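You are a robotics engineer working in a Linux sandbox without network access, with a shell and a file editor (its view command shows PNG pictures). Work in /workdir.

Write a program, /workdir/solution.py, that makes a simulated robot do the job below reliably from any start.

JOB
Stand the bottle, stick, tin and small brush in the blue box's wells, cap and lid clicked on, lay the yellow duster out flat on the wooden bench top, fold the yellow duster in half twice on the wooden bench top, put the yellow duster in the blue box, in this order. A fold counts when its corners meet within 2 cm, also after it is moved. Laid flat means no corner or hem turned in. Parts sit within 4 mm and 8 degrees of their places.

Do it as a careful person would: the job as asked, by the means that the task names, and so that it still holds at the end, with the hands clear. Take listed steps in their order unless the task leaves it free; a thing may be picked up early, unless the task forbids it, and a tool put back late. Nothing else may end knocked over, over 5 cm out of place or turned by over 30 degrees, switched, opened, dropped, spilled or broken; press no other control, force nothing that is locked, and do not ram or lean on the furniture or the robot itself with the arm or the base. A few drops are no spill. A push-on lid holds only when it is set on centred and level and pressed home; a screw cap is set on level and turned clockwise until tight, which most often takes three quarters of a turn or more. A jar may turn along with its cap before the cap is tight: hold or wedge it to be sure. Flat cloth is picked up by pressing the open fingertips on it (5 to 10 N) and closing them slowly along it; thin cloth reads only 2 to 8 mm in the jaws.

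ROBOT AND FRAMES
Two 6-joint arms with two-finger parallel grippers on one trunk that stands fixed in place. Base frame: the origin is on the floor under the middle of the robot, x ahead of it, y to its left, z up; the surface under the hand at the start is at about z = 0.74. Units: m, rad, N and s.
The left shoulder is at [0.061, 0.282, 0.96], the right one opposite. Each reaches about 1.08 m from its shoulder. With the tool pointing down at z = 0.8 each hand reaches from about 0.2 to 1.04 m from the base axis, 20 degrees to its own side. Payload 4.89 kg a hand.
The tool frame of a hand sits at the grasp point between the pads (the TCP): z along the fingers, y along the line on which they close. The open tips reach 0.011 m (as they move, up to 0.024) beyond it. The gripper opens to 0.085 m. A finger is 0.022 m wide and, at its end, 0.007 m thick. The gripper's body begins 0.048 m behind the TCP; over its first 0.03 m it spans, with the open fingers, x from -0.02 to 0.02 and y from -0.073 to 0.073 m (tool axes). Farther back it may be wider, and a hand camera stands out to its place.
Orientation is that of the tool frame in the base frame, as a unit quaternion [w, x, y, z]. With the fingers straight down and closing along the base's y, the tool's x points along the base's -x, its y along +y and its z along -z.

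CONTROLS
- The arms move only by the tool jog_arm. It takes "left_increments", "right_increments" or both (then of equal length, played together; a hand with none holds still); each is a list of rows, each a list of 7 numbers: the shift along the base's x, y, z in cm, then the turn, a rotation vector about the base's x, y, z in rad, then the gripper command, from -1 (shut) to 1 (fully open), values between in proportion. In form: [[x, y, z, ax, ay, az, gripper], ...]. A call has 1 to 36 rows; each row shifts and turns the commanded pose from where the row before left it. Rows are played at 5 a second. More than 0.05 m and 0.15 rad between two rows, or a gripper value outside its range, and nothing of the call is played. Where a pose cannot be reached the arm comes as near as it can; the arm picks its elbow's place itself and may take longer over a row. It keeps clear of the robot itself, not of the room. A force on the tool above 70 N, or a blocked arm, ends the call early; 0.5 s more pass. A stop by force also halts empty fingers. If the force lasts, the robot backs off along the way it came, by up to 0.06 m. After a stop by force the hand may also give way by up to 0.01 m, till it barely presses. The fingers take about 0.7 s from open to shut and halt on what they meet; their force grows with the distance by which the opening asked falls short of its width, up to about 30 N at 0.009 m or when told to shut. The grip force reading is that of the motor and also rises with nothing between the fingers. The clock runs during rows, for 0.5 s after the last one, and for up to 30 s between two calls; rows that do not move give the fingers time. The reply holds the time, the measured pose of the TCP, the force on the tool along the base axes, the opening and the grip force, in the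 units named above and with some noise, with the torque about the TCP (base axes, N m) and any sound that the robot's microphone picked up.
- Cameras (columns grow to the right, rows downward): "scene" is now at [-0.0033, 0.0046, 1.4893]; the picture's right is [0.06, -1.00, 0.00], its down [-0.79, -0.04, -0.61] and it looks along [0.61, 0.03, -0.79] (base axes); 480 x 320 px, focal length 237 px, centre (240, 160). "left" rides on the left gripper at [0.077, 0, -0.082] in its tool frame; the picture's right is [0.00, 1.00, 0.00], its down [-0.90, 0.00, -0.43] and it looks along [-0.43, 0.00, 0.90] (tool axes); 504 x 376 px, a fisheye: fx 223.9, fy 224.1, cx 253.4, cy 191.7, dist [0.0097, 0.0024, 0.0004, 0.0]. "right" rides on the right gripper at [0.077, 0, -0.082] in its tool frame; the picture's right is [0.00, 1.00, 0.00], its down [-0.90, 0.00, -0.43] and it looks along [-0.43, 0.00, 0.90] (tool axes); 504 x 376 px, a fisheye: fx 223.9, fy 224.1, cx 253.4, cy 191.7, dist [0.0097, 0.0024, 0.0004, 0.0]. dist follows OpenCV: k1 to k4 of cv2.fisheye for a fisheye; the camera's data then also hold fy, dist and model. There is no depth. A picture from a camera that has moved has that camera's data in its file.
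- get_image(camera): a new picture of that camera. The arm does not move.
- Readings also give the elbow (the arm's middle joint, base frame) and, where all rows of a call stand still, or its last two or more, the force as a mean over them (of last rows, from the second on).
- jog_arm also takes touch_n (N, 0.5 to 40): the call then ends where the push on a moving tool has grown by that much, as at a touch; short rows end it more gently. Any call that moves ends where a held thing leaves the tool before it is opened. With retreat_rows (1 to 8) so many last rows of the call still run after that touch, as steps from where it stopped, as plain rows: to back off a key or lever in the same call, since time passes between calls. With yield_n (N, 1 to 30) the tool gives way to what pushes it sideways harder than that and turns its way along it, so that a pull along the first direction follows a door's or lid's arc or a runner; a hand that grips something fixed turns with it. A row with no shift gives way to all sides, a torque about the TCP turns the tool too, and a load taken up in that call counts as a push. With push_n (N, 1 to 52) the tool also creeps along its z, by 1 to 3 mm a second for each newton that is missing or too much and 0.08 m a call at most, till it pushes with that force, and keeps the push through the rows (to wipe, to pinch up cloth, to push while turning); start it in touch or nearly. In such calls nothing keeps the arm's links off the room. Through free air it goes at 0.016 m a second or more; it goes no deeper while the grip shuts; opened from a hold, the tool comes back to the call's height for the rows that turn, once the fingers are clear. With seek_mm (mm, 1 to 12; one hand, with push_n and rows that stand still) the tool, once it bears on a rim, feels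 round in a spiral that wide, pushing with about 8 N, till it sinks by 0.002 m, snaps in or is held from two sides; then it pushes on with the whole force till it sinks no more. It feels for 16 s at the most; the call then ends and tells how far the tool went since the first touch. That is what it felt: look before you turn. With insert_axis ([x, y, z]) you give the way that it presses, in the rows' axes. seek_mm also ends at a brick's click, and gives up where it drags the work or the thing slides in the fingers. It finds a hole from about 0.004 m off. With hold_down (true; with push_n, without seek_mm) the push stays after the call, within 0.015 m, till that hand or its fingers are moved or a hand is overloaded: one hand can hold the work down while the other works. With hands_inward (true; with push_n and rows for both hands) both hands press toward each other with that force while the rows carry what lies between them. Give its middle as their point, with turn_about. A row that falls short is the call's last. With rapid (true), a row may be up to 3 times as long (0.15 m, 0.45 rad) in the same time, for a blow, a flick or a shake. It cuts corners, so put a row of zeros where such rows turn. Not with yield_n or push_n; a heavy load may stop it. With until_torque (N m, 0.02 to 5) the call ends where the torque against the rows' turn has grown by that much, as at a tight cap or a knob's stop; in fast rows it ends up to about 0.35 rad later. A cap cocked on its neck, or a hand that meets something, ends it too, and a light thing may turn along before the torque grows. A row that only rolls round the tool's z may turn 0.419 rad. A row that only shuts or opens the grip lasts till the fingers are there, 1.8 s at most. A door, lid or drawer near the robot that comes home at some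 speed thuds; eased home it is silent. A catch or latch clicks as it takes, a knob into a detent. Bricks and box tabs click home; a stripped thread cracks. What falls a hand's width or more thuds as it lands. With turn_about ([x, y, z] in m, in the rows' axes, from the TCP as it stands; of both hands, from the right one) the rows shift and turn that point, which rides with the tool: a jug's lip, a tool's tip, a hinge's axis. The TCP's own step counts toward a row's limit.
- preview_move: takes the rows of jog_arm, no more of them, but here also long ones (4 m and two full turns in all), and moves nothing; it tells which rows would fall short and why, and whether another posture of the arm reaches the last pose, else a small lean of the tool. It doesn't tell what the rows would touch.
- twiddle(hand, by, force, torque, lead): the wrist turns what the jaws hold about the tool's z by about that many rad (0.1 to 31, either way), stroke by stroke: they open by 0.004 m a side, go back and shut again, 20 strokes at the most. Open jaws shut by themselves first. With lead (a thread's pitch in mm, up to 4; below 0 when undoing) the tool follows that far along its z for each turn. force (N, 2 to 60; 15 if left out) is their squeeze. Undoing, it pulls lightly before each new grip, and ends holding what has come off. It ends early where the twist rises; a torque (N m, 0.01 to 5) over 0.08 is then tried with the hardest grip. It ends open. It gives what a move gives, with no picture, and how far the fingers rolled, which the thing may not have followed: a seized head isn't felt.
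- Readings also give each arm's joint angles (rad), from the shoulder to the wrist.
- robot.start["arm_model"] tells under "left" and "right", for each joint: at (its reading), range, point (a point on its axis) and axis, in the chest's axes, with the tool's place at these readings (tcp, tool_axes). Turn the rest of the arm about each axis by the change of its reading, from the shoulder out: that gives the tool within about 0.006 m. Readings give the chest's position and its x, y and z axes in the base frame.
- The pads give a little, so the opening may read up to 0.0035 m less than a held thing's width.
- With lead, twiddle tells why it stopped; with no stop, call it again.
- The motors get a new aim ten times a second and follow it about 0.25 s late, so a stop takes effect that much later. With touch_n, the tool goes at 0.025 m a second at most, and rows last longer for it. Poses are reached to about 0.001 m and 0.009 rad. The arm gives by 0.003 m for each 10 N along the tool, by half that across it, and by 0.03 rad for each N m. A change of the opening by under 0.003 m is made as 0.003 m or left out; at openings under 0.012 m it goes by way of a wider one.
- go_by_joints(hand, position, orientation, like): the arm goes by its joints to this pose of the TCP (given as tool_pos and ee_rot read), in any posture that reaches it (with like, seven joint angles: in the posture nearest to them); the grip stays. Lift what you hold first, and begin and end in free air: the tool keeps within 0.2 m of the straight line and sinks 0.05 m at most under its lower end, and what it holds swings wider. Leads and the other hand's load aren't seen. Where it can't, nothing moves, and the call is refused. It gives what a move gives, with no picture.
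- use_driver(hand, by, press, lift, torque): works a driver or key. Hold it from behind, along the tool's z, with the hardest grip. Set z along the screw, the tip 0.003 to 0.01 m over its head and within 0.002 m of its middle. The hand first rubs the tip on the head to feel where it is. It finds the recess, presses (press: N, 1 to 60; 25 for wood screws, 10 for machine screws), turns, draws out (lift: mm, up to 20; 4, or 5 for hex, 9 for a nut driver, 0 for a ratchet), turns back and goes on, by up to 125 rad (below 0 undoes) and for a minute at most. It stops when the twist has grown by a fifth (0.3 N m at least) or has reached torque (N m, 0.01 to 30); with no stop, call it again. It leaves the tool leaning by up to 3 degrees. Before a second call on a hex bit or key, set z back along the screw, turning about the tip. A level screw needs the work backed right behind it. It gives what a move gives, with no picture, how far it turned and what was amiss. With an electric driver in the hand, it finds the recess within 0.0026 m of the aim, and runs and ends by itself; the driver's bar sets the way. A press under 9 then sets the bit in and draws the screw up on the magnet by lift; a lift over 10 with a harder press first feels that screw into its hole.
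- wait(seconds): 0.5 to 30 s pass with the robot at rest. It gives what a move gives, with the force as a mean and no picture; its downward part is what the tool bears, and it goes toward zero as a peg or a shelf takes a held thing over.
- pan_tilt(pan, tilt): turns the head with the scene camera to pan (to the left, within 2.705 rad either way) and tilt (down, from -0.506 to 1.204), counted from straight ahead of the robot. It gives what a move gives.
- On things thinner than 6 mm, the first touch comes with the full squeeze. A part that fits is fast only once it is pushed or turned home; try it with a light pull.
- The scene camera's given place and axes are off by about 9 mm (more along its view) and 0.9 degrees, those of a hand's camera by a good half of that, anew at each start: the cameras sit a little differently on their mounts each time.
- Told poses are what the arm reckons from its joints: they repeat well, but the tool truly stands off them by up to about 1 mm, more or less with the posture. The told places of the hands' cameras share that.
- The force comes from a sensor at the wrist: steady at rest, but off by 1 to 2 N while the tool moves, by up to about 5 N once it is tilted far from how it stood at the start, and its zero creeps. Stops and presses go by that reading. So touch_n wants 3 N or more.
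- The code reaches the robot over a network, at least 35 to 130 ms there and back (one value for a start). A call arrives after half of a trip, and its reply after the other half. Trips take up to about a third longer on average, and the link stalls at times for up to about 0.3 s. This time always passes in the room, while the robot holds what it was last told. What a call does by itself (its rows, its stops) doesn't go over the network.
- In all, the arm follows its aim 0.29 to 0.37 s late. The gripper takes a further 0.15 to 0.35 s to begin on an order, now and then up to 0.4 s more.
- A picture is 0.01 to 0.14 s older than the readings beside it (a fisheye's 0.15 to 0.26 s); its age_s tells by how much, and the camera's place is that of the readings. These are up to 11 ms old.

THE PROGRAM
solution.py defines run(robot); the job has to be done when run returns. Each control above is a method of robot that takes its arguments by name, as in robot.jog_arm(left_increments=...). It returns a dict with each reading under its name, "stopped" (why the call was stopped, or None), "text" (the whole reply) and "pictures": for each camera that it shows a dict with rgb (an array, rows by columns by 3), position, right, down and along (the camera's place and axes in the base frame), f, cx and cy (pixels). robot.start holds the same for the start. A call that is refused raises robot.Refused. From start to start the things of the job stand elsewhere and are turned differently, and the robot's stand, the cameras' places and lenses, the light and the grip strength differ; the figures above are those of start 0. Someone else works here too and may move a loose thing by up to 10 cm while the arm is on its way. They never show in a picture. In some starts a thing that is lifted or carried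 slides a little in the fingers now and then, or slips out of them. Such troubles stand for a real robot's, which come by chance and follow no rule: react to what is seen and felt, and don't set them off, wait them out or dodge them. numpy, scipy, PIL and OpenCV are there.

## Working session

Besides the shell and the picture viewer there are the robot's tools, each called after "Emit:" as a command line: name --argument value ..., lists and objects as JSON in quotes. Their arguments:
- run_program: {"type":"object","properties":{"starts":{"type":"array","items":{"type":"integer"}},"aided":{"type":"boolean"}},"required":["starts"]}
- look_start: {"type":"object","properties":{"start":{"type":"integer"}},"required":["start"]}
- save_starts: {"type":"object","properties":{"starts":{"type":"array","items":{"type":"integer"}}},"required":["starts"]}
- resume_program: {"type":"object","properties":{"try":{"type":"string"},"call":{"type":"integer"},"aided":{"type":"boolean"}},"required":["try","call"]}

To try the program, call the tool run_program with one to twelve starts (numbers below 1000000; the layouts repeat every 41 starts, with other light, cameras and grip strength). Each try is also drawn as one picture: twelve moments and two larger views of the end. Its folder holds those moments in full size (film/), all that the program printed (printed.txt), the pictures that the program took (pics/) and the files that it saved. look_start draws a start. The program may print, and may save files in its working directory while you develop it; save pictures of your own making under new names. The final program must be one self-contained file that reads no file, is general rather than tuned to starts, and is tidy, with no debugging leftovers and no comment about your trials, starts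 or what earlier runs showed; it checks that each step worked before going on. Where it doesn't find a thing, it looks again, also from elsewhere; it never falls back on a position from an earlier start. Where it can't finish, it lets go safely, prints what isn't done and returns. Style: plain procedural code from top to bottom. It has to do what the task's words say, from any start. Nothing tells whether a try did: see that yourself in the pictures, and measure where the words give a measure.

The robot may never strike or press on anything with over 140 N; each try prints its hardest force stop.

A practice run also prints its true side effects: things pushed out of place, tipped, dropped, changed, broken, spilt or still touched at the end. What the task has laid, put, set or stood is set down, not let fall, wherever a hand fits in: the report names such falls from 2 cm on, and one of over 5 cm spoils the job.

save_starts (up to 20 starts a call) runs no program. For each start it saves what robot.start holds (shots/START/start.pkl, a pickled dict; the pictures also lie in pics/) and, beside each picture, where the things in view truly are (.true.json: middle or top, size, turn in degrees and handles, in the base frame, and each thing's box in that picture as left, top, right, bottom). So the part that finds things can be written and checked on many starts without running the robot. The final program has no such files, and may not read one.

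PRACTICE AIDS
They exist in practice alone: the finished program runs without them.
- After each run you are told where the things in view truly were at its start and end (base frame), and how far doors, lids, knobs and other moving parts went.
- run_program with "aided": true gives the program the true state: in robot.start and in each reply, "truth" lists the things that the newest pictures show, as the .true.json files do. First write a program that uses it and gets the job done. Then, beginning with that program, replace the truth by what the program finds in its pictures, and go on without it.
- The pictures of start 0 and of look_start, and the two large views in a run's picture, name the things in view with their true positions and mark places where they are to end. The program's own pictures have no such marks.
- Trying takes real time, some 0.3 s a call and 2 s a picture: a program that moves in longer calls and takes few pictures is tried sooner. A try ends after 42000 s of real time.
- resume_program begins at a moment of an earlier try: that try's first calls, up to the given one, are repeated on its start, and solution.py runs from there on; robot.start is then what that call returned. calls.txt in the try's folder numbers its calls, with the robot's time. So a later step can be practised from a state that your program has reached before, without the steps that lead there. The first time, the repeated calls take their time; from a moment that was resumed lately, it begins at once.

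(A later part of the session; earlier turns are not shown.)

```bash
cd /workdir/dev; cat p1_motion.py p2_vision.py p6_cloth.py
```

```text
st = SimpleNamespace()


class Trouble(Exception):
    """A step that did not work."""


# ---------------------------------------------------------------- geometry

def wrap(angle, period=2 * math.pi):
    return (angle + period / 2) % period - period / 2


def heading(angle):
    return np.array([math.cos(angle), math.sin(angle), 0.0])


def bearing(vector):
    return math.atan2(vector[1], vector[0])


def unit(vector):
    return vector / np.linalg.norm(vector)


def at_height(point, z):
    return np.array([point[0], point[1], z])


def flat_distance(a, b):
    return math.hypot(a[0] - b[0], a[1] - b[1])


def attitude(yaw, lean=NO_LEAN):
    """Tool pointing down, camera on the side opposite to yaw, fingers then leant along lean."""
    return (Rotation.from_rotvec([lean[1], -lean[0], 0.0])
            * Rotation.from_euler("yz", [math.pi, yaw]))


def yaw_and_lean(rotation):
    z = rotation.as_matrix()[:, 2]
    lean = z[:2] * math.atan2(math.hypot(z[0], z[1]), -z[2]) / max(math.hypot(z[0], z[1]), 1e-9)
    upright = Rotation.from_rotvec([-lean[1], lean[0], 0.0]) * rotation
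    return bearing(-upright.as_matrix()[:, 0]), lean


def tip_length(opening):
    """How far the fingertips reach beyond the TCP at this opening."""
    return math.sqrt(0.0571 ** 2 - (opening / 2 - 0.005) ** 2) - 0.0328


def on_bench(u, v, z=TABLE):
    """A point u from the bench's near end and v from its front edge towards the wall."""
    return at_height(st.bench_corner + u * heading(st.bench_yaw) + v * heading(st.bench_yaw + math.pi / 2), z)


def bench_uv(points):
    offset = np.asarray(points)[..., :2] - st.bench_corner[:2]
    return np.stack([offset @ heading(st.bench_yaw)[:2], offset @ heading(st.bench_yaw + math.pi / 2)[:2]], -1)


# ---------------------------------------------------------------- the arms' shape and reach

def shoulder(hand):
    return np.array([0.06, 0.42 * SIDE[hand], 0.96])


def arm_heading(hand, wrist):
    d = wrist - shoulder(hand)
    return bearing(d) + SIDE[hand] * math.asin(min(1.0, 0.133 / math.hypot(d[0], d[1])))


def arm_shape(hand, position, rotation):
    """Stretch of the arm, roll of its last joint and balls (x, y, z, radius) that cover its links."""
    axes = rotation.as_matrix()
    z = axes[:, 2]
    wrist = position - 0.242 * z
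    angle = arm_heading(hand, wrist)
    ahead, across = heading(angle), heading(angle + math.pi / 2)
    outward = SIDE[hand] * across
    link = np.cross(z, across)
    link /= np.linalg.norm(link)
    inner = wrist - 0.1 * link
    r, h = (inner - shoulder(hand)) @ ahead, inner[2] - 0.96
    stretch = math.hypot(r, h)
    roll = math.atan2(np.cross(link, axes[:, 0]) @ z, -axes[:, 0] @ link)
    rise = math.atan2(h, r) + math.acos(min(1.0, (0.425 ** 2 + stretch ** 2 - 0.392 ** 2) / (0.85 * stretch)))
    elbow = shoulder(hand) + 0.425 * (math.cos(rise) * ahead + math.sin(rise) * UP)
    outer = inner + 0.127 * outward
    balls = [[*(elbow + (outer - elbow) * s), 0.05] for s in (0.25, 0.5, 0.75)]
    balls += [[*elbow, 0.075], [*(elbow - 0.138 * outward), 0.075], [*outer, 0.06],
              [*(inner + 0.06 * outward), 0.045], [*inner, 0.05], [*(inner - 0.02 * link), 0.05],
              [*wrist, 0.05], [*(position - 0.17 * z), 0.042], [*(position - 0.11 * z), 0.042],
              [*(position + axes @ CAMERA_AT), 0.028]]
    return stretch, roll, np.array(balls)


def wall_gap(balls):
    return float(np.min(BENCH_WIDTH - bench_uv(balls)[:, 1] - balls[:, 3]))


def can_reach(hand, position, yaw, lean=NO_LEAN):
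    stretch, roll, balls = arm_shape(hand, position, attitude(yaw, lean))
    over_bench = bench_uv(balls)[:, 0] + balls[:, 3] > -0.008
    return (0.2 < stretch < LONGEST_STRETCH and abs(roll) < 2.95 and wall_gap(balls) > 0.012
            and np.all((balls[:, 2] - balls[:, 3])[over_bench] > TABLE + 0.008))


def least_lean(hand, position, yaw, lean=NO_LEAN, most=1.05):
    """The lean nearest to the wished one with which the hand gets there, or None."""
    out = heading(bearing(position - shoulder(hand)))[:2]
    to_wall = heading(st.bench_yaw + math.pi / 2)[:2]
    for amount in np.arange(0.0, most, 0.05):
        for way in (out, (out + to_wall) / np.linalg.norm(out + to_wall), to_wall):
            if can_reach(hand, position, yaw, lean + amount * way):
                return lean + amount * way
    return None


# ---------------------------------------------------------------- moving

def keep(reply):
    st.reply = reply
    st.heard += [line for line in reply["text"].splitlines() if line.startswith("heard")]
    return reply


def tool_position(hand):
    return np.array(st.reply[hand + "_tool_pos"])


def tool_rotation(hand):
    w, x, y, z = st.reply[hand + "_ee_rot"]
    return Rotation.from_quat([x, y, z, w])


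def tool_yaw(hand):
    return yaw_and_lean(tool_rotation(hand))[0]


def opening(hand):
    return st.reply[hand + "_opening"]


def grip_command(width):
    return float(np.clip(2 * width / FULL_OPEN - 1, -1, 1))


def still_rows(hand, count):
    return [[0.0] * 6 + [st.grip[hand]]] * count


def play(rows, **options):
    """Play rows for one or both hands, in calls of at most 36; returns why they stopped, or None."""
    for first in range(0, len(next(iter(rows.values()))), 36):
        part = {hand: [[float(x) for x in row] for row in rows[hand][first:first + 36]] for hand in rows}
        try:
            reply = keep(st.robot.jog_arm(**{hand + "_increments": part[hand] for hand in part}, **options))
        except st.robot.Refused as refusal:
            raise Trouble(str(refusal)) from refusal
        for hand in part:
            st.grip[hand] = part[hand][-1][6]
        if reply["stopped"]:
            if "left the tool" in reply["stopped"] and any(row[6] == -1 for hand in part for row in part[hand]):
                raise Trouble("it slipped out of the fingers")
            return reply["stopped"]
    return None


def unwound(hand, position, yaw):
    """The yaw, counted so that the way to it does not cross the last joint's stop."""
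    middle = arm_heading(hand, position)
    return middle + wrap(yaw - middle)


def path_rows(paths, step):
    """Rows that lead the hands together through their lists of (position, yaw, lean)."""
    rows, now = {hand: [] for hand in paths}, {}
    for hand in paths:
        yaw, lean = yaw_and_lean(tool_rotation(hand))
        now[hand] = np.r_[tool_position(hand), unwound(hand, tool_position(hand), yaw), lean]
    for poses in zip(*paths.values()):
        goal = {hand: np.r_[p, unwound(hand, p, yaw), lean] for hand, (p, yaw, lean) in zip(paths, poses)}
        count = math.ceil(max(max(np.linalg.norm(way[:3]) / step, (abs(way[3]) + np.linalg.norm(way[4:])) / 0.145, 1)
                              for way in (goal[hand] - now[hand] for hand in paths)))
        for hand in paths:
            way = np.linspace(now[hand], goal[hand], count + 1)
            for a, b in zip(way, way[1:]):
                turn = attitude(b[3], b[4:]) * attitude(a[3], a[4:]).inv()
                rows[hand].append(np.r_[100 * (b - a)[:3], turn.as_rotvec(), st.grip[hand]].tolist())
        now = goal
    return rows


def travel(paths, step=0.045, rest=0, **options):
    rows = path_rows(paths, step)
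    return play({hand: rows[hand] + still_rows(hand, rest) for hand in rows}, **options)


def pose(hand, position, yaw, lean=NO_LEAN):
    """A pose at this place that the hand can take, leaning no more than it must."""
    found = least_lean(hand, position, yaw, lean)
    if found is None:
        raise Trouble("the %s hand cannot reach %s" % (hand, np.round(position, 2)))
    return position, yaw, found


def shift(hand, by, step=0.045, rest=0, **options):
    return travel({hand: [(tool_position(hand) + by, *yaw_and_lean(tool_rotation(hand)))]}, step, rest, **options)


def set_jaws(hands, width, count=1):
    goal = grip_command(width)
    play({hand: [[0.0] * 6 + [g] for g in np.linspace(st.grip[hand], goal, count + 1)[1:]] for hand in hands})


# ---------------------------------------------------------------- pictures

def make_view(picture, position, axes, mount):
    """A picture with its camera's data, corrected for how the camera sits on its mount."""
    return SimpleNamespace(
        rgb=np.asarray(picture["rgb"], np.float32), position=position + axes @ mount[:3],
        axes=axes @ Rotation.from_rotvec(mount[3:]).as_matrix(), dist=picture.get("dist"),
        focal=np.array([picture["f"], picture.get("fy", picture["f"])]),
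        centre=np.array([picture["cx"], picture["cy"]]))


def in_lens(view, local):
    """Pixels of points given in the camera's own axes."""
    across = np.hypot(local[..., 0], local[..., 1]) + 1e-12
    if view.dist is None:
        scale = 1 / np.maximum(local[..., 2], 1e-3)
    else:
        angle = np.arctan2(across, local[..., 2])
        scale = angle * np.polyval([*view.dist[::-1], 1.0], angle ** 2) / across
    return view.centre + view.focal * local[..., :2] * scale[..., None]


def project(view, points):
    return in_lens(view, (points - view.position) @ view.axes)


def sample(image, pixels, outside=0.0):
    flat = pixels.reshape(-1, 2).astype(np.float32)
    rows = np.pad(flat, ((0, -len(flat) % 1024), (0, 0))).reshape(-1, 1024, 2)
    values = cv2.remap(image, rows, None, cv2.INTER_LINEAR, borderValue=(outside,) * 4)
    return values.reshape(-1, *image.shape[2:])[:len(flat)].reshape(pixels.shape[:-1] + image.shape[2:])


def edge_profiles(image, pixels, normals, reach):
    """Offsets along the normals, and how fast the image changes at each of them."""
    offsets = np.arange(-reach - 2, reach + 2.01, 0.25)
    line = pixels[:, None] + offsets[:, None] * normals[:, None]
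    tangents = (normals[:, ::-1] * [1, -1])[:, None]
    values = np.mean([sample(image, line + side * tangents) for side in (-1.0, 0.0, 1.0)], 0)
    return offsets[8:-8], gaussian_filter1d(values, 3.0, axis=1, order=1)[:, 8:-8] * 4


def search_outline(image, outline, guess, spans, rising):
    """The numbers, each within its span of the guess, that lay the outline on the clearest edges."""
    pixels, normals = outline(guess)
    moves = np.array([outline(guess + nudge)[0] - pixels for nudge in np.diag(spans) / 100]) * 100
    counts = np.minimum(np.round(np.linalg.norm(moves, axis=2).mean(1) / 1.5), 14).astype(int)
    tries = np.stack(np.meshgrid(*[np.arange(-n, n + 1) / max(n, 1) for n in counts]), -1).reshape(-1, len(guess))
    tried = pixels + np.tensordot(tries, moves, 1)
    light = cv2.GaussianBlur(np.log(image + 8), (0, 0), 1.0)
    change = sample(light, tried + 1.5 * normals) - sample(light, tried - 1.5 * normals)
    clearness = np.tanh(3 * (change.mean(2) if rising else np.linalg.norm(change, axis=2))).mean(1)
    return guess + tries[np.argmax(clearness)] * spans


def fit_outline(image, outline, guess, spans, spread, rising=False):
    """Fit the numbers of outline(numbers) -> (pixels, outward normals) to the image's edges.

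    Returns the numbers and the share of the outline under which an edge was found.
    """
    spread = np.add(spread, 1e-5)
    numbers = guess = search_outline(image, outline, np.array(guess, float), np.array(spans, float), rising)
    for reach in (5, 3, 2, 1.5):
        pixels, normals = outline(numbers)
        offsets, slopes = edge_profiles(image, pixels, normals, reach)
        strength = np.maximum(slopes.mean(2), 0) if rising else np.linalg.norm(slopes, axis=2)
        peak = np.clip(np.argmax(strength * np.exp(-0.3 * (offsets / reach) ** 2), 1), 1, len(offsets) - 2)
        before, at, after = (strength[np.arange(len(peak)), peak + k] for k in (-1, 0, 1))
        found = offsets[peak] + 0.125 * (after - before) / np.maximum(2 * at - before - after, 1e-6)
        weight = np.minimum(at / (np.median(at) + 1e-6), 1.0) * (at > np.maximum(before, after))
        jacobian = np.array([np.sum((outline(numbers + nudge)[0] - pixels) * normals, 1)
                             for nudge in np.diag(spread) / 100]).T * 100
        step = np.zeros(len(numbers))
        for tolerance in np.array([1.0, 0.6, 0.4, 0.25, 0.2, 0.2]) * reach:
            trust = weight / (tolerance ** 2 + (found - jacobian @ step) ** 2)
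            step = np.linalg.solve(jacobian.T @ (trust[:, None] * jacobian) + np.eye(len(step)),
                                   jacobian.T @ (trust * found) + (guess - numbers) / spread)
        numbers = numbers + step * spread
    return numbers, float(np.mean((np.abs(found - jacobian @ step) < 0.9) & (weight > 0.15)))


def in_picture(to_pixels, points, tangents, outward):
    """Pixels of outline points and the outline's outward normals there."""
    pixels = to_pixels(points)
    normals = (to_pixels(points + 1e-4 * tangents) - pixels)[..., ::-1] * [1, -1]
    side = np.sign(np.sum(normals * (to_pixels(points + 1e-4 * outward) - pixels), -1))
    return pixels, normals * (side / (np.linalg.norm(normals, axis=-1) + 1e-12))[..., None]


def straight_edges(edges, count):
    """Points, tangents and outward directions along edges given as (start, end, outward)."""
    start, end, outward = (np.repeat(np.array(column, float), count, 0) for column in zip(*edges))
    share = np.tile(np.linspace(0.12, 0.88, count), len(edges))[:, None]
    return start + share * (end - start), (end - start) / np.linalg.norm(end - start, axis=1)[:, None], outward


def rim(size, z=0.0, count=32):
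    """Points, tangents and outward directions round a level circle (radius) or rectangle (half sides)."""
    if np.ndim(size):
        x, y = size
        return straight_edges([((s * x, -y, z), (s * x, y, z), (s, 0, 0)) for s in (-1, 1)]
                              + [((-x, s * y, z), (x, s * y, z), (0, s, 0)) for s in (-1, 1)], count // 4)
    outward = np.array([heading((k + 0.5) * 2 * math.pi / count) for k in range(count)])
    return size * outward + z * UP, np.cross(UP, outward), outward


def joined(*outlines):
    return tuple(np.concatenate(column) for column in zip(*outlines))


def gripper_outline():
    """The edges of the open pads and of the palm that a hand's camera sees, in that camera's axes."""
    near, far, tip, middle, back = 0.01054, -0.00834, 0.0081, -0.01, -0.0281
    edges = []
    for side in (-1, 1):
        inner, outer, palm = side * 0.04156, side * 0.0496, side * 0.01495
        edges += [((near, inner, tip), (near, outer, tip), (1, 0, 1)),
                  ((near, inner, tip), (far, inner, tip), (0, -side, 1)),
                  ((far, inner, tip), (far, inner, middle), (0, -side, 0)),
                  ((far, inner, middle), (far, inner, back), (0, -side, 0)),
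                  ((far, inner, back), (far, (inner + outer) / 2, back), (-1, 0, -1)),
                  ((near, outer, tip), (near, outer, 0.0), (0, side, 0)),
                  ((0.0121, palm, -0.0497), (0.0121, palm / 2, -0.0497), (0, 0, 1)),
                  ((0.0121, palm, -0.0497), (0.0121, palm, -0.0517), (0, side, 0))]
    points, tangents, outward = straight_edges(edges, 6)
    return (points - CAMERA_AT) @ CAMERA_AXES, tangents @ CAMERA_AXES, outward @ CAMERA_AXES


def find_mount(view):
    """How a hand's camera sits on its mount, from where it shows the open gripper; and how well that fits."""
    edges = gripper_outline()

    def outline(mount):
        turn = Rotation.from_rotvec(mount[3:]).as_matrix()
        return in_picture(lambda points: in_lens(view, (points - mount[:3]) @ turn), *edges)

    fits = [fit_outline(view.rgb, outline, [0, 0, forward, 0, 0, 0], [0.013, 0.013, 0.009, 0, 0, 0], [0.005] * 3 + [0.007] * 3, True)
            for forward in (0.0, -0.018, 0.018)]
    return max(fits, key=lambda fit: fit[1])


# ---------------------------------------------------------------- handling the duster

def holds_cloth(hand):
    return opening(hand) > 0.0005


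def level_pose(hand, points, yaw, width):
    """The pose nearest to upright at this yaw that has both open fingertips on the first point, and serves for the others."""
    options = [(2 * abs(tilt) + abs(turn) + flip / 3, yaw + turn + flip, tilt) for flip in (0.0, math.pi)
               for turn in np.arange(-3, 4) * 0.4 for tilt in np.arange(-14, 15) * 0.05]
    for _, yaw, tilt in sorted(options):
        lean = tilt * heading(yaw)[:2]
        back = 0.011 * abs(math.sin(tilt)) * UP - attitude(yaw, lean).apply([0, 0, tip_length(width)])
        if all(can_reach(hand, point + back + z * UP, yaw, lean) for point in points for z in (0.0, 0.07)):
            return points[0] + back, yaw, lean
    raise Trouble("the %s hand cannot reach the duster" % hand)


def come_down(hand, position, yaw, lean):
    """Bring the hand over a pose and lower it till it touches."""
    approach(hand, position + 0.06 * UP, yaw, lean)
    travel({hand: [(position + 0.022 * UP, yaw, lean)]}, 0.02)
    play({hand: [[0, 0, -0.4, 0, 0, 0, st.grip[hand]]] * 8}, touch_n=4)


def pinch(hand, point, yaw, width, inward=np.zeros(3)):
    """Press the open fingertips on the cloth and close them along it; tells whether they hold cloth.

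    The finger on the inward side, if one is given, stays where it is.
    """
    st.grip[hand] = grip_command(width)
    position, yaw, lean = level_pose(hand, [at_height(point, TABLE)], yaw, width)
    come_down(hand, position, yaw, lean)
    widths = [*np.linspace(width, 0.014, round((width - 0.014) / 0.006) + 1), 0.0]
    closing = heading(yaw + math.pi / 2)
    drift = 50 * np.sign(inward @ closing) * closing
    rows = [[*(drift * (a - b)), 0, 0, 0, grip_command(b)] for a, b in zip(widths, widths[1:])]
    play({hand: still_rows(hand, 3) + rows + [[0.0] * 6 + [-1.0]] * 4}, push_n=7)
    return holds_cloth(hand)


def pull_duster_from(place):
    """Draw the duster a few centimetres away from a part that it covers."""
    cloth = np.c_[st.patches["duster"][0], np.full(len(st.patches["duster"][0]), TABLE)]
    near = cloth[np.linalg.norm(cloth - place, axis=1) < 0.1]
    if len(near):
        away = heading(bearing(near.mean(0) - place))
        yaw = bearing(away) - math.pi / 2
        hand = min(HANDS, key=lambda hand: flat_distance(shoulder(hand), place))
        park(HANDS[hand == "left"])
        if pinch(hand, place + 0.06 * away, yaw + math.pi * (abs(wrap(yaw - arm_heading(hand, place))) > 1.6), 0.04):
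            shift(hand, 0.02 * UP + 0.045 * away, 0.012)
            shift(hand, 0.015 * (away - UP), 0.012)
        set_jaws([hand], 0.04)
        shift(hand, 0.08 * UP, 0.02)
```

```bash
cd /workdir/dev; cat p4_hands.py; cat x1.py dbg.py dbg_cloth.py dbg_res.py
```

```text
# ---------------------------------------------------------------- keeping clear and looking

def gripper_balls(position, yaw, lean, width):
    """Balls (x, y, z, radius) that cover the fingers, the gripper's body and the camera."""
    tip = tip_length(width)
    balls = [(x, side * (width / 2 + 0.004), tip - back, 0.004)
             for side in (-1, 1) for x in (-0.007, 0.007) for back in (0.004, 0.014, 0.026)]
    balls += [(0, side * (width / 2 + 0.014), tip - 0.045, 0.014) for side in (-1, 1)]
    balls += [(0, y, -0.068, 0.022) for y in (-0.05, -0.025, 0, 0.025, 0.05)]
    balls = np.array(balls + [(0, 0, -0.115, 0.042), (*CAMERA_AT, 0.028)])
    balls[:, :3] = position + attitude(yaw, lean).apply(balls[:, :3])
    return balls


def load_balls(hand, position, yaw, lean):
    """Small balls round the foot of the part that the hand holds."""
    if st.load[hand] is None:
        return np.zeros((0, 4))
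    name, offset, turn = st.load[hand]
    points = position + attitude(yaw, lean).apply(offset + turn.apply(rim(PARTS[name].size, 0.0, 12)[0]))
    return np.c_[points, np.full(len(points), 0.002)]


def posts(*leaving_out):
    """Upright cylinders (x, y, radius, top) that stand for all things on the bench."""
    box = grid_points(np.zeros(3), 0.0, *np.subtract(BOX, 0.006), 0.0122).reshape(-1, 3)
    box = box[(box[:, 0] > FOAM_EDGE) | np.any(np.abs(box[:, :2]) > np.subtract(BOX, 0.012), 1)]
    box = placed(box, st.box, np.array(st.box_yaw))
    things = [np.c_[box[:, :2], np.zeros((len(box), 2)) + [0.007, TABLE + FOAM]]] * ("box" not in leaving_out)
    things += [[[*place[:2], np.linalg.norm(PARTS[name].size), place[2] + PARTS[name].height]]
               for name, (place, _) in st.places.items() if name not in leaving_out]
    things += [np.c_[points, np.zeros((len(points), 2)) + [0.003, top]]
               for name, (points, top) in st.patches.items() if name not in leaving_out]
    return np.concatenate(things + [np.zeros((1, 4))])


def clearance(balls, cylinders):
    aside = np.hypot(*(balls[:, None, :2] - cylinders[:, :2]).transpose(2, 0, 1)) - cylinders[:, 2]
    above = balls[:, 2:3] - cylinders[:, 3]
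    return float(np.min(np.hypot(np.maximum(aside, 0), np.maximum(above, 0)) - balls[:, 3:]))


def settle(hand, position, yaw, lean=NO_LEAN, step=0.045, **options):
    """Go straight to a pose and make up for what is missing; returns why the move stopped, or None."""
    for _ in range(3):
        stopped = travel({hand: [(position, yaw, lean)]}, step, **options)
        if stopped or np.linalg.norm(tool_position(hand) - position) < 0.0006:
            return stopped
    if np.linalg.norm(tool_position(hand) - position) > 0.004:
        raise Trouble("the %s hand did not get to %s" % (hand, np.round(position, 2)))
    return None


def way_over(hand, position, yaw, lean):
    """A path to this pose that passes over the things on the bench, but no higher than it must."""
    start, (start_yaw, start_lean) = tool_position(hand), yaw_and_lean(tool_rotation(hand))
    ends = np.array([np.r_[start, unwound(hand, start, start_yaw), start_lean],
                     np.r_[position, unwound(hand, position, yaw), lean]])
    cylinders = posts(st.load[hand] and st.load[hand][0])
    for z in np.arange(min(*ends[:, 2], 1.04), 1.05, 0.01):
        ends[:, 2] = np.maximum(ends[:, 2], z)
        poses = [(p[:3], p[3], p[4:]) for p in np.linspace(*ends, 4 + int(flat_distance(start, position) / 0.02))]
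        if all(clearance(np.r_[gripper_balls(*p, opening(hand)), load_balls(hand, *p)], cylinders) > 0.012
               for p in poses):
            break
    return [poses[0], poses[-1], (position, yaw, lean)]


def park(hand):
    if np.linalg.norm(tool_position(hand) - PARK[hand]) > 0.02:
        for _ in range(2):
            travel({hand: way_over(hand, PARK[hand], 0.0, NO_LEAN)})
            if np.linalg.norm(tool_position(hand) - PARK[hand]) < 0.02:
                break


def approach(hand, position, yaw, lean=NO_LEAN, step=0.045):
    """Bring one hand to a pose in free air."""
    stopped = travel({hand: way_over(hand, position, yaw, lean)}, step)
    if not stopped and np.linalg.norm(tool_position(hand) - position) > 0.002:
        stopped = settle(hand, position, yaw, lean, step)
    if stopped:
        raise Trouble(stopped)


def go(hand, position, yaw, lean=NO_LEAN, step=0.045):
    """Bring one hand to a pose in free air, with the other one out of its way."""
    park(HANDS[hand == "left"])
    approach(hand, position, yaw, lean, step)


def hand_view(hand, picture):
    """The view of a picture just taken; the open gripper in it tells how the camera sits."""
    if opening(hand) > 0.084 and len(st.mounts[hand]) < 5:
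        st.mounts[hand].append(find_mount(make_view(picture, np.zeros(3), np.eye(3), np.zeros(6))))
    best = max(quality for _, quality in st.mounts[hand])
    mount = np.mean([mount for mount, quality in st.mounts[hand] if quality > 0.8 * best], 0)
    axes = tool_rotation(hand).as_matrix()
    return make_view(picture, tool_position(hand) + axes @ CAMERA_AT, axes @ CAMERA_AXES, mount)


def look(hand):
    play({hand: still_rows(hand, 1)})
    return add_tints(hand_view(hand, st.robot.get_image(camera=hand)["pictures"][hand]), bench_points(0.015))


def look_at(hand, point, distance, yaw):
    """Look down on a point with the fingers open, from nearer the shoulder if need be."""
    st.grip[hand] = 1.0
    target, out = point + 0.03 * heading(yaw), heading(bearing(point - shoulder(hand)))
    for tilt in np.arange(0.0, 0.9, 0.05):
        position = target + distance * (math.cos(tilt) * UP - math.sin(tilt) * out)
        if can_reach(hand, position, yaw, tilt * out[:2]):
            approach(hand, position, yaw, tilt * out[:2])
            return look(hand)
    raise Trouble("the %s hand cannot look at %s" % (hand, np.round(point, 2)))


def patch_of(views, colour):
    """The places of the bench top that have this colour in every view that shows them."""
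    points = bench_points(0.006).reshape(-1, 3) + 0.02 * UP
    values = np.array([sample(likeness(view, colour), project(view, points), np.nan) for view in views])
    return points[np.any(values > 0.4, 0) & ~np.any(values < 0.15, 0), :2]


def first_look():
    """Find the box and the bench top roughly, with the head's camera."""
    picture = st.robot.start["pictures"]["scene"]
    ahead = grid_points(np.array([0.7, 0.0, TABLE]), 0.0, 0.45, 0.5, 0.015)
    for pan in (0.0, 0.5, -0.5, None):
        axes = np.array([picture["right"], picture["down"], picture["along"]]).T
        view = add_tints(make_view(picture, np.array(picture["position"]), axes, np.zeros(6)), ahead)
        if find_box([view], ahead):
            add_tints(view, grid_points(st.box, st.box_yaw, 0.3, 0.3, 0.01))
            if find_bench([view], in_box(-0.3, -BENCH_WIDTH / 2, 0.0), st.box_yaw, 0.3):
                return
        if pan is not None:
            travel({hand: [(PARK[hand], 0.0, NO_LEAN)] for hand in HANDS})
            keep(st.robot.pan_tilt(pan=pan, tilt=0.9))
            picture = st.robot.get_image(camera="scene")["pictures"]["scene"]
    raise Trouble("the blue box on its bench was not found")


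def look_round():
    """Pictures of the work place from above; each round is taken from slightly other places."""
    views = []
    aside = 0.03 * heading(2.4 * st.rounds) * (st.rounds > 0)
    st.rounds += 1
    for hand, u, v in LOOKOUTS:
        position = on_bench(u, v, 1.02) + aside
        lean = least_lean(hand, position, st.bench_yaw, most=0.5)
        if lean is not None:
            st.grip[hand] = 1.0
            go(hand, position, st.bench_yaw, lean)
            views.append(look(hand))
    return views


def locate_box(views):
    if not find_box(views, bench_points(0.012), st.box_yaw):
        raise Trouble("the blue box was not found")
    fit_box(min(views, key=lambda view: np.linalg.norm(view.position - st.box)))
    st.places = {name: (seat(name), st.box_yaw) for name in st.done}


def survey():
    """Find the bench, the box, the duster and the parts that are still loose; returns the views."""
    views = look_round()
    if st.rounds == 1:
        find_bench(views, st.bench_corner, st.bench_yaw, 0.06)
    locate_box(views)
    places = on_ground(bench_points(0.004).reshape(-1, 3))
    for name in ("stick", "cap", "tin", "brush", "lid", "bottle"):
        if name not in st.done:
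            taken = [place for place, _ in st.places.values()] + st.not_upright[name][-2:]
            free = np.all([np.hypot(*(places - place)[:, :2].T) > 0.024 for place in taken + [np.zeros(3)]], 0)
            place, yaw, score = find_part(views, name, places[free])
            if score > 0.12:
                st.places[name] = place, yaw
    st.patches["duster"] = patch_of(views, YELLOW), TABLE + 0.055
    if "tray" not in st.patches and "cap" in st.places:
        green = patch_of(views, GREEN)
        st.patches["tray"] = green[np.hypot(*(green - st.places["cap"][0][:2]).T) > 0.035], TABLE + 0.026
    return views
def _see(tag):
    s=shape_of(find_duster()); C=_C()
    print(tag,_mm(s.sides),'gaps',_mm([g for g,_ in s.corner_gaps]),'|',' | '.join(_mm(c) for c in C),_T['yellow duster']['lies_open']); return s
def _close(c):
    look_at('left',on_bench(*(c-[0.03,0])),0.09,st.bench_yaw)
def _stroke(c,out,stations,step):
    pos,yaw,lean=level_pose('left',[on_bench(*(c-0.03*out))],st.bench_yaw+bearing(out),0.0)
    P=[(pos+on_bench(*(c-d*out),z)-on_bench(*(c-0.03*out),0),yaw,lean) for d,z in stations]
    approach('left',P[0][0]+0.03*UP,yaw,lean); travel({'left':P[:1]},0.015); travel({'left':P[1:]},step)
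def _run(robot):
    _resume(robot); s=_see('before')
    for mode in (0,1,1):
        gap,c=max(s.corner_gaps,key=lambda x:x[0]); out=unit(c-s.middle)
        st.grip['left']=-1.0
        if mode==0: _stroke(c,out,[(0.03+2*gap,0.004),(0.016,0.004)],0.006)
        else:
            _stroke(c,out,[(gap-0.003,0.016),(gap+0.025,0.003)],0.004); _cs('rolled','left')
            o=(on_bench(*out)-on_bench(0,0))*0.4
            play({'left':still_rows('left',5)+[[*o,0,0,0,-1.0]]*5},push_n=5); _cs('pulled','left')
        lift_off(['left']); _close(c); s=_see('after %d'%mode)
        if max(g for g,_ in s.corner_gaps[2:])<0.008: break


# ---- development wrapper (never part of the final program)
import pickle as _pk, time as _tm
_LOG=[]; _T={}; _F=open('say.txt','w')
_print=print
def print(*a,**k):
    _print(*a,**k)
    if not k: _print(*a,file=_F,flush=True)
class _Spy:
    def __init__(s,r): s.r=r; s.start=r.start; s.Refused=r.Refused; s.n=0; s.note(r.start)
    def note(s,r):
        for t in r.get('truth') or []: _T[t['name']]=t
    def __getattr__(s,k):
        f=getattr(s.r,k)
        def g(**kw):
            r=f(**kw); s.note(r); s.n+=1
            if k=='get_image':
                h=kw['camera']; import inspect
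                e=dict(call=s.n,tag='/'.join(x.function for x in inspect.stack(0)[1:5] if x.function not in('look','run','_run','<module>')),hand=h,pic=r['pictures'][h],truth=dict(_T),fresh=[t['name'] for t in r.get('truth') or []],
                       st=_pk.loads(_pk.dumps({k:v for k,v in vars(st).items() if k not in('robot','reply')})))
                if h in HANDS: e.update(pos=tool_position(h),rot=tool_rotation(h).as_matrix(),opening=opening(h))
                _LOG.append(e)
            elif k!='preview_move':
                if r.get('stopped') and 'changed by as much' not in r['stopped']: print('  [%d] STOP'%s.n,r['stopped'][:90])
                if 'out of reach' in r['text']: print('  [%d] SHORT'%s.n,r['text'][r['text'].index('out of reach')-11:][:170].replace(', approached as far as the arm can','').replace('\n',' '))
                for l in r['text'].splitlines():
                    if l.startswith('heard') and 'snap' not in l: print('  [%d]'%s.n,l)
            return r
        return g
def say(*a): print('[%d %.0fs p%d]'%(st.robot.n,st.reply['time_s'],len(_LOG)-1),*[np.round(x,4).tolist() if isinstance(x,(np.ndarray,float)) else x for x in a],file=_F,flush=True)
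def trace(name,show=lambda a,r:()):
    f=globals()[name]
    def g(*a,**k):
        r=f(*a,**k)
        try: say(name,*show(a,r))
        except Exception as e: say(name,'?',repr(e))
        return r
    globals()[name]=g
def _mm(p): return ' '.join('%.0f'%(1000*x) for x in p)
_TN={'bottle':'cleaner bottle','stick':'filler stick','tin':'wax tin','brush':'seam brush','cap':'bottle cap','lid':'tin lid'}
def _err(n,p): return (1000*(np.array(p)-_T[_TN[n]]['centre'])[:2]).round(1) if _TN[n] in _T else None
_run=run
def run(robot):
    try: _run(_Spy(robot))
    except Exception as e:
        import traceback; _F.write(traceback.format_exc()); print('CRASH',repr(e),traceback.extract_tb(e.__traceback__)[-1][1:3])
    finally: _pk.dump(_LOG,open('log.pkl','wb'))
trace('see_lie',lambda a,r:(a[1],r[0].upright,_mm([r[0].grip,r[0].width,r[0].height]),_err(a[1],r[1]),round(math.degrees(r[2])),r[3],'true',_T[_TN[a[1]]]['yaw'],_T[_TN[a[1]]]['tilt']))
def _mm(p): return ' '.join('%.0f'%(1000*x) for x in p)
def _C(): return np.array([[*bench_uv(np.array(c)),c[2]-TABLE] for c in _T['yellow duster']['own_corners']])
def _cs(tag='',cam='scene'):
    for c in ([cam] if isinstance(cam,str) else cam or []): st.robot.get_image(camera=c)
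    d=_T.get('yellow duster')
    if d: say(tag,' | '.join(_mm(c) for c in _C()),'open',d['lies_open'])
def _tips(): return 'tips '+' / '.join(_mm([*tip_place(h),(tool_position(h)+tool_rotation(h).apply([0,0,0.0236]))[2]-TABLE])+' op %.1f F %s'%(1000*opening(h),np.round(st.reply[h+'_ft_force']).astype(int).tolist()) for h in HANDS)
def after(name,cam='scene',show=lambda a,r:''):
    f=globals()[name]
    def g(*a,**k):
        r=f(*a,**k); _cs('%s %s'%(name,show(a,r)),cam); return r
    globals()[name]=g
def before(name,cam='scene',show=lambda a:''):
    f=globals()[name]
    def g(*a,**k):
        _cs('pre-%s %s'%(name,show(a)),cam); return f(*a,**k)
    globals()[name]=g
after('see_duster',None)
trace('shape_of',lambda a,r:('sides',_mm(r.sides),'yaw %.1f'%math.degrees(r.yaw),'gap %.0f'%(1000*r.gap),'near',*[_mm(r.near[h])+',' for h in HANDS],'far',*[_mm(r.far[h])+',' for h in HANDS]))
trace('pinch',lambda a,r:(a[0],_mm(bench_uv(a[1])),round(a[2]-st.bench_yaw,2),'op',opening(a[0])))
after('lift_and_stretch','scene',lambda a,r:'%.3f'%r)
after('clamp_edge','left',lambda a,r:_tips())
before('slip_off','left',lambda a:_tips())
trace('share_behind',lambda a,r:(r,))
trace('hang_over_end',lambda a,r:('near',*[_mm(r.near[h])+',' for h in HANDS]))
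after('see_corner',None,lambda a,r:a[0]+' '+_mm(r))
def _spread():
    C=_C(); return round(1000*max(np.linalg.norm(a-b) for a in C for b in C))
_ck=check_folded
def check_folded(shape,length,width):
    C=_C(); d=np.sort([np.linalg.norm(C[i]-C[j]) for i in range(4) for j in range(i)])
    print('F1 pairs %s'%_mm(d[:2]) if width>0.2 else '%s spread %s'%('BOX' if C[:,1].max()<0.3 else 'F2',_mm(d[-1:])),'seen',_mm([*shape.sides,shape.gap]))
    return _ck(shape,length,width)

def _resume(robot):
    begin(robot); st.rounds=1; st.done=list(PARTS)
    st.bench_corner,st.bench_yaw,st.box,st.box_yaw=np.array([0.2184543886577328, -0.09534724114932147, 0.74]),5.49814739354108,np.array([0.4638169690401112, -0.10862201699729682, 0.74]),5.496464026901515
    st.mounts={h:[(np.array(m),q) for m,q in v]*5 for h,v in {'left': [([-0.0010570814140898235, 0.005603338745080629, -0.009599751464676485, -0.002680421296654559, 0.004334113400166145, -0.000683984617206468], 0.84375), ([-0.001090707527076398, 0.005642010946667081, -0.009602026041534019, -0.0022328620587952082, 0.004686368121204729, -0.0010257398511876385], 0.8333333333333334), ([-0.0011391290056321584, 0.005513266314141681, -0.009596180099498563, -0.0036048186988237732, 0.00490738195039288, -0.0016203134584754147], 0.8125)], 'right': [([0.0011270079075166636, 0.003404284719597367, -0.003569584818573623, -0.010494035312729348, 0.0014892530802907524, 0.0075213620287421816], 0.84375)]}.items()}
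    st.places={name:(seat(name),st.box_yaw) for name in st.done}
```

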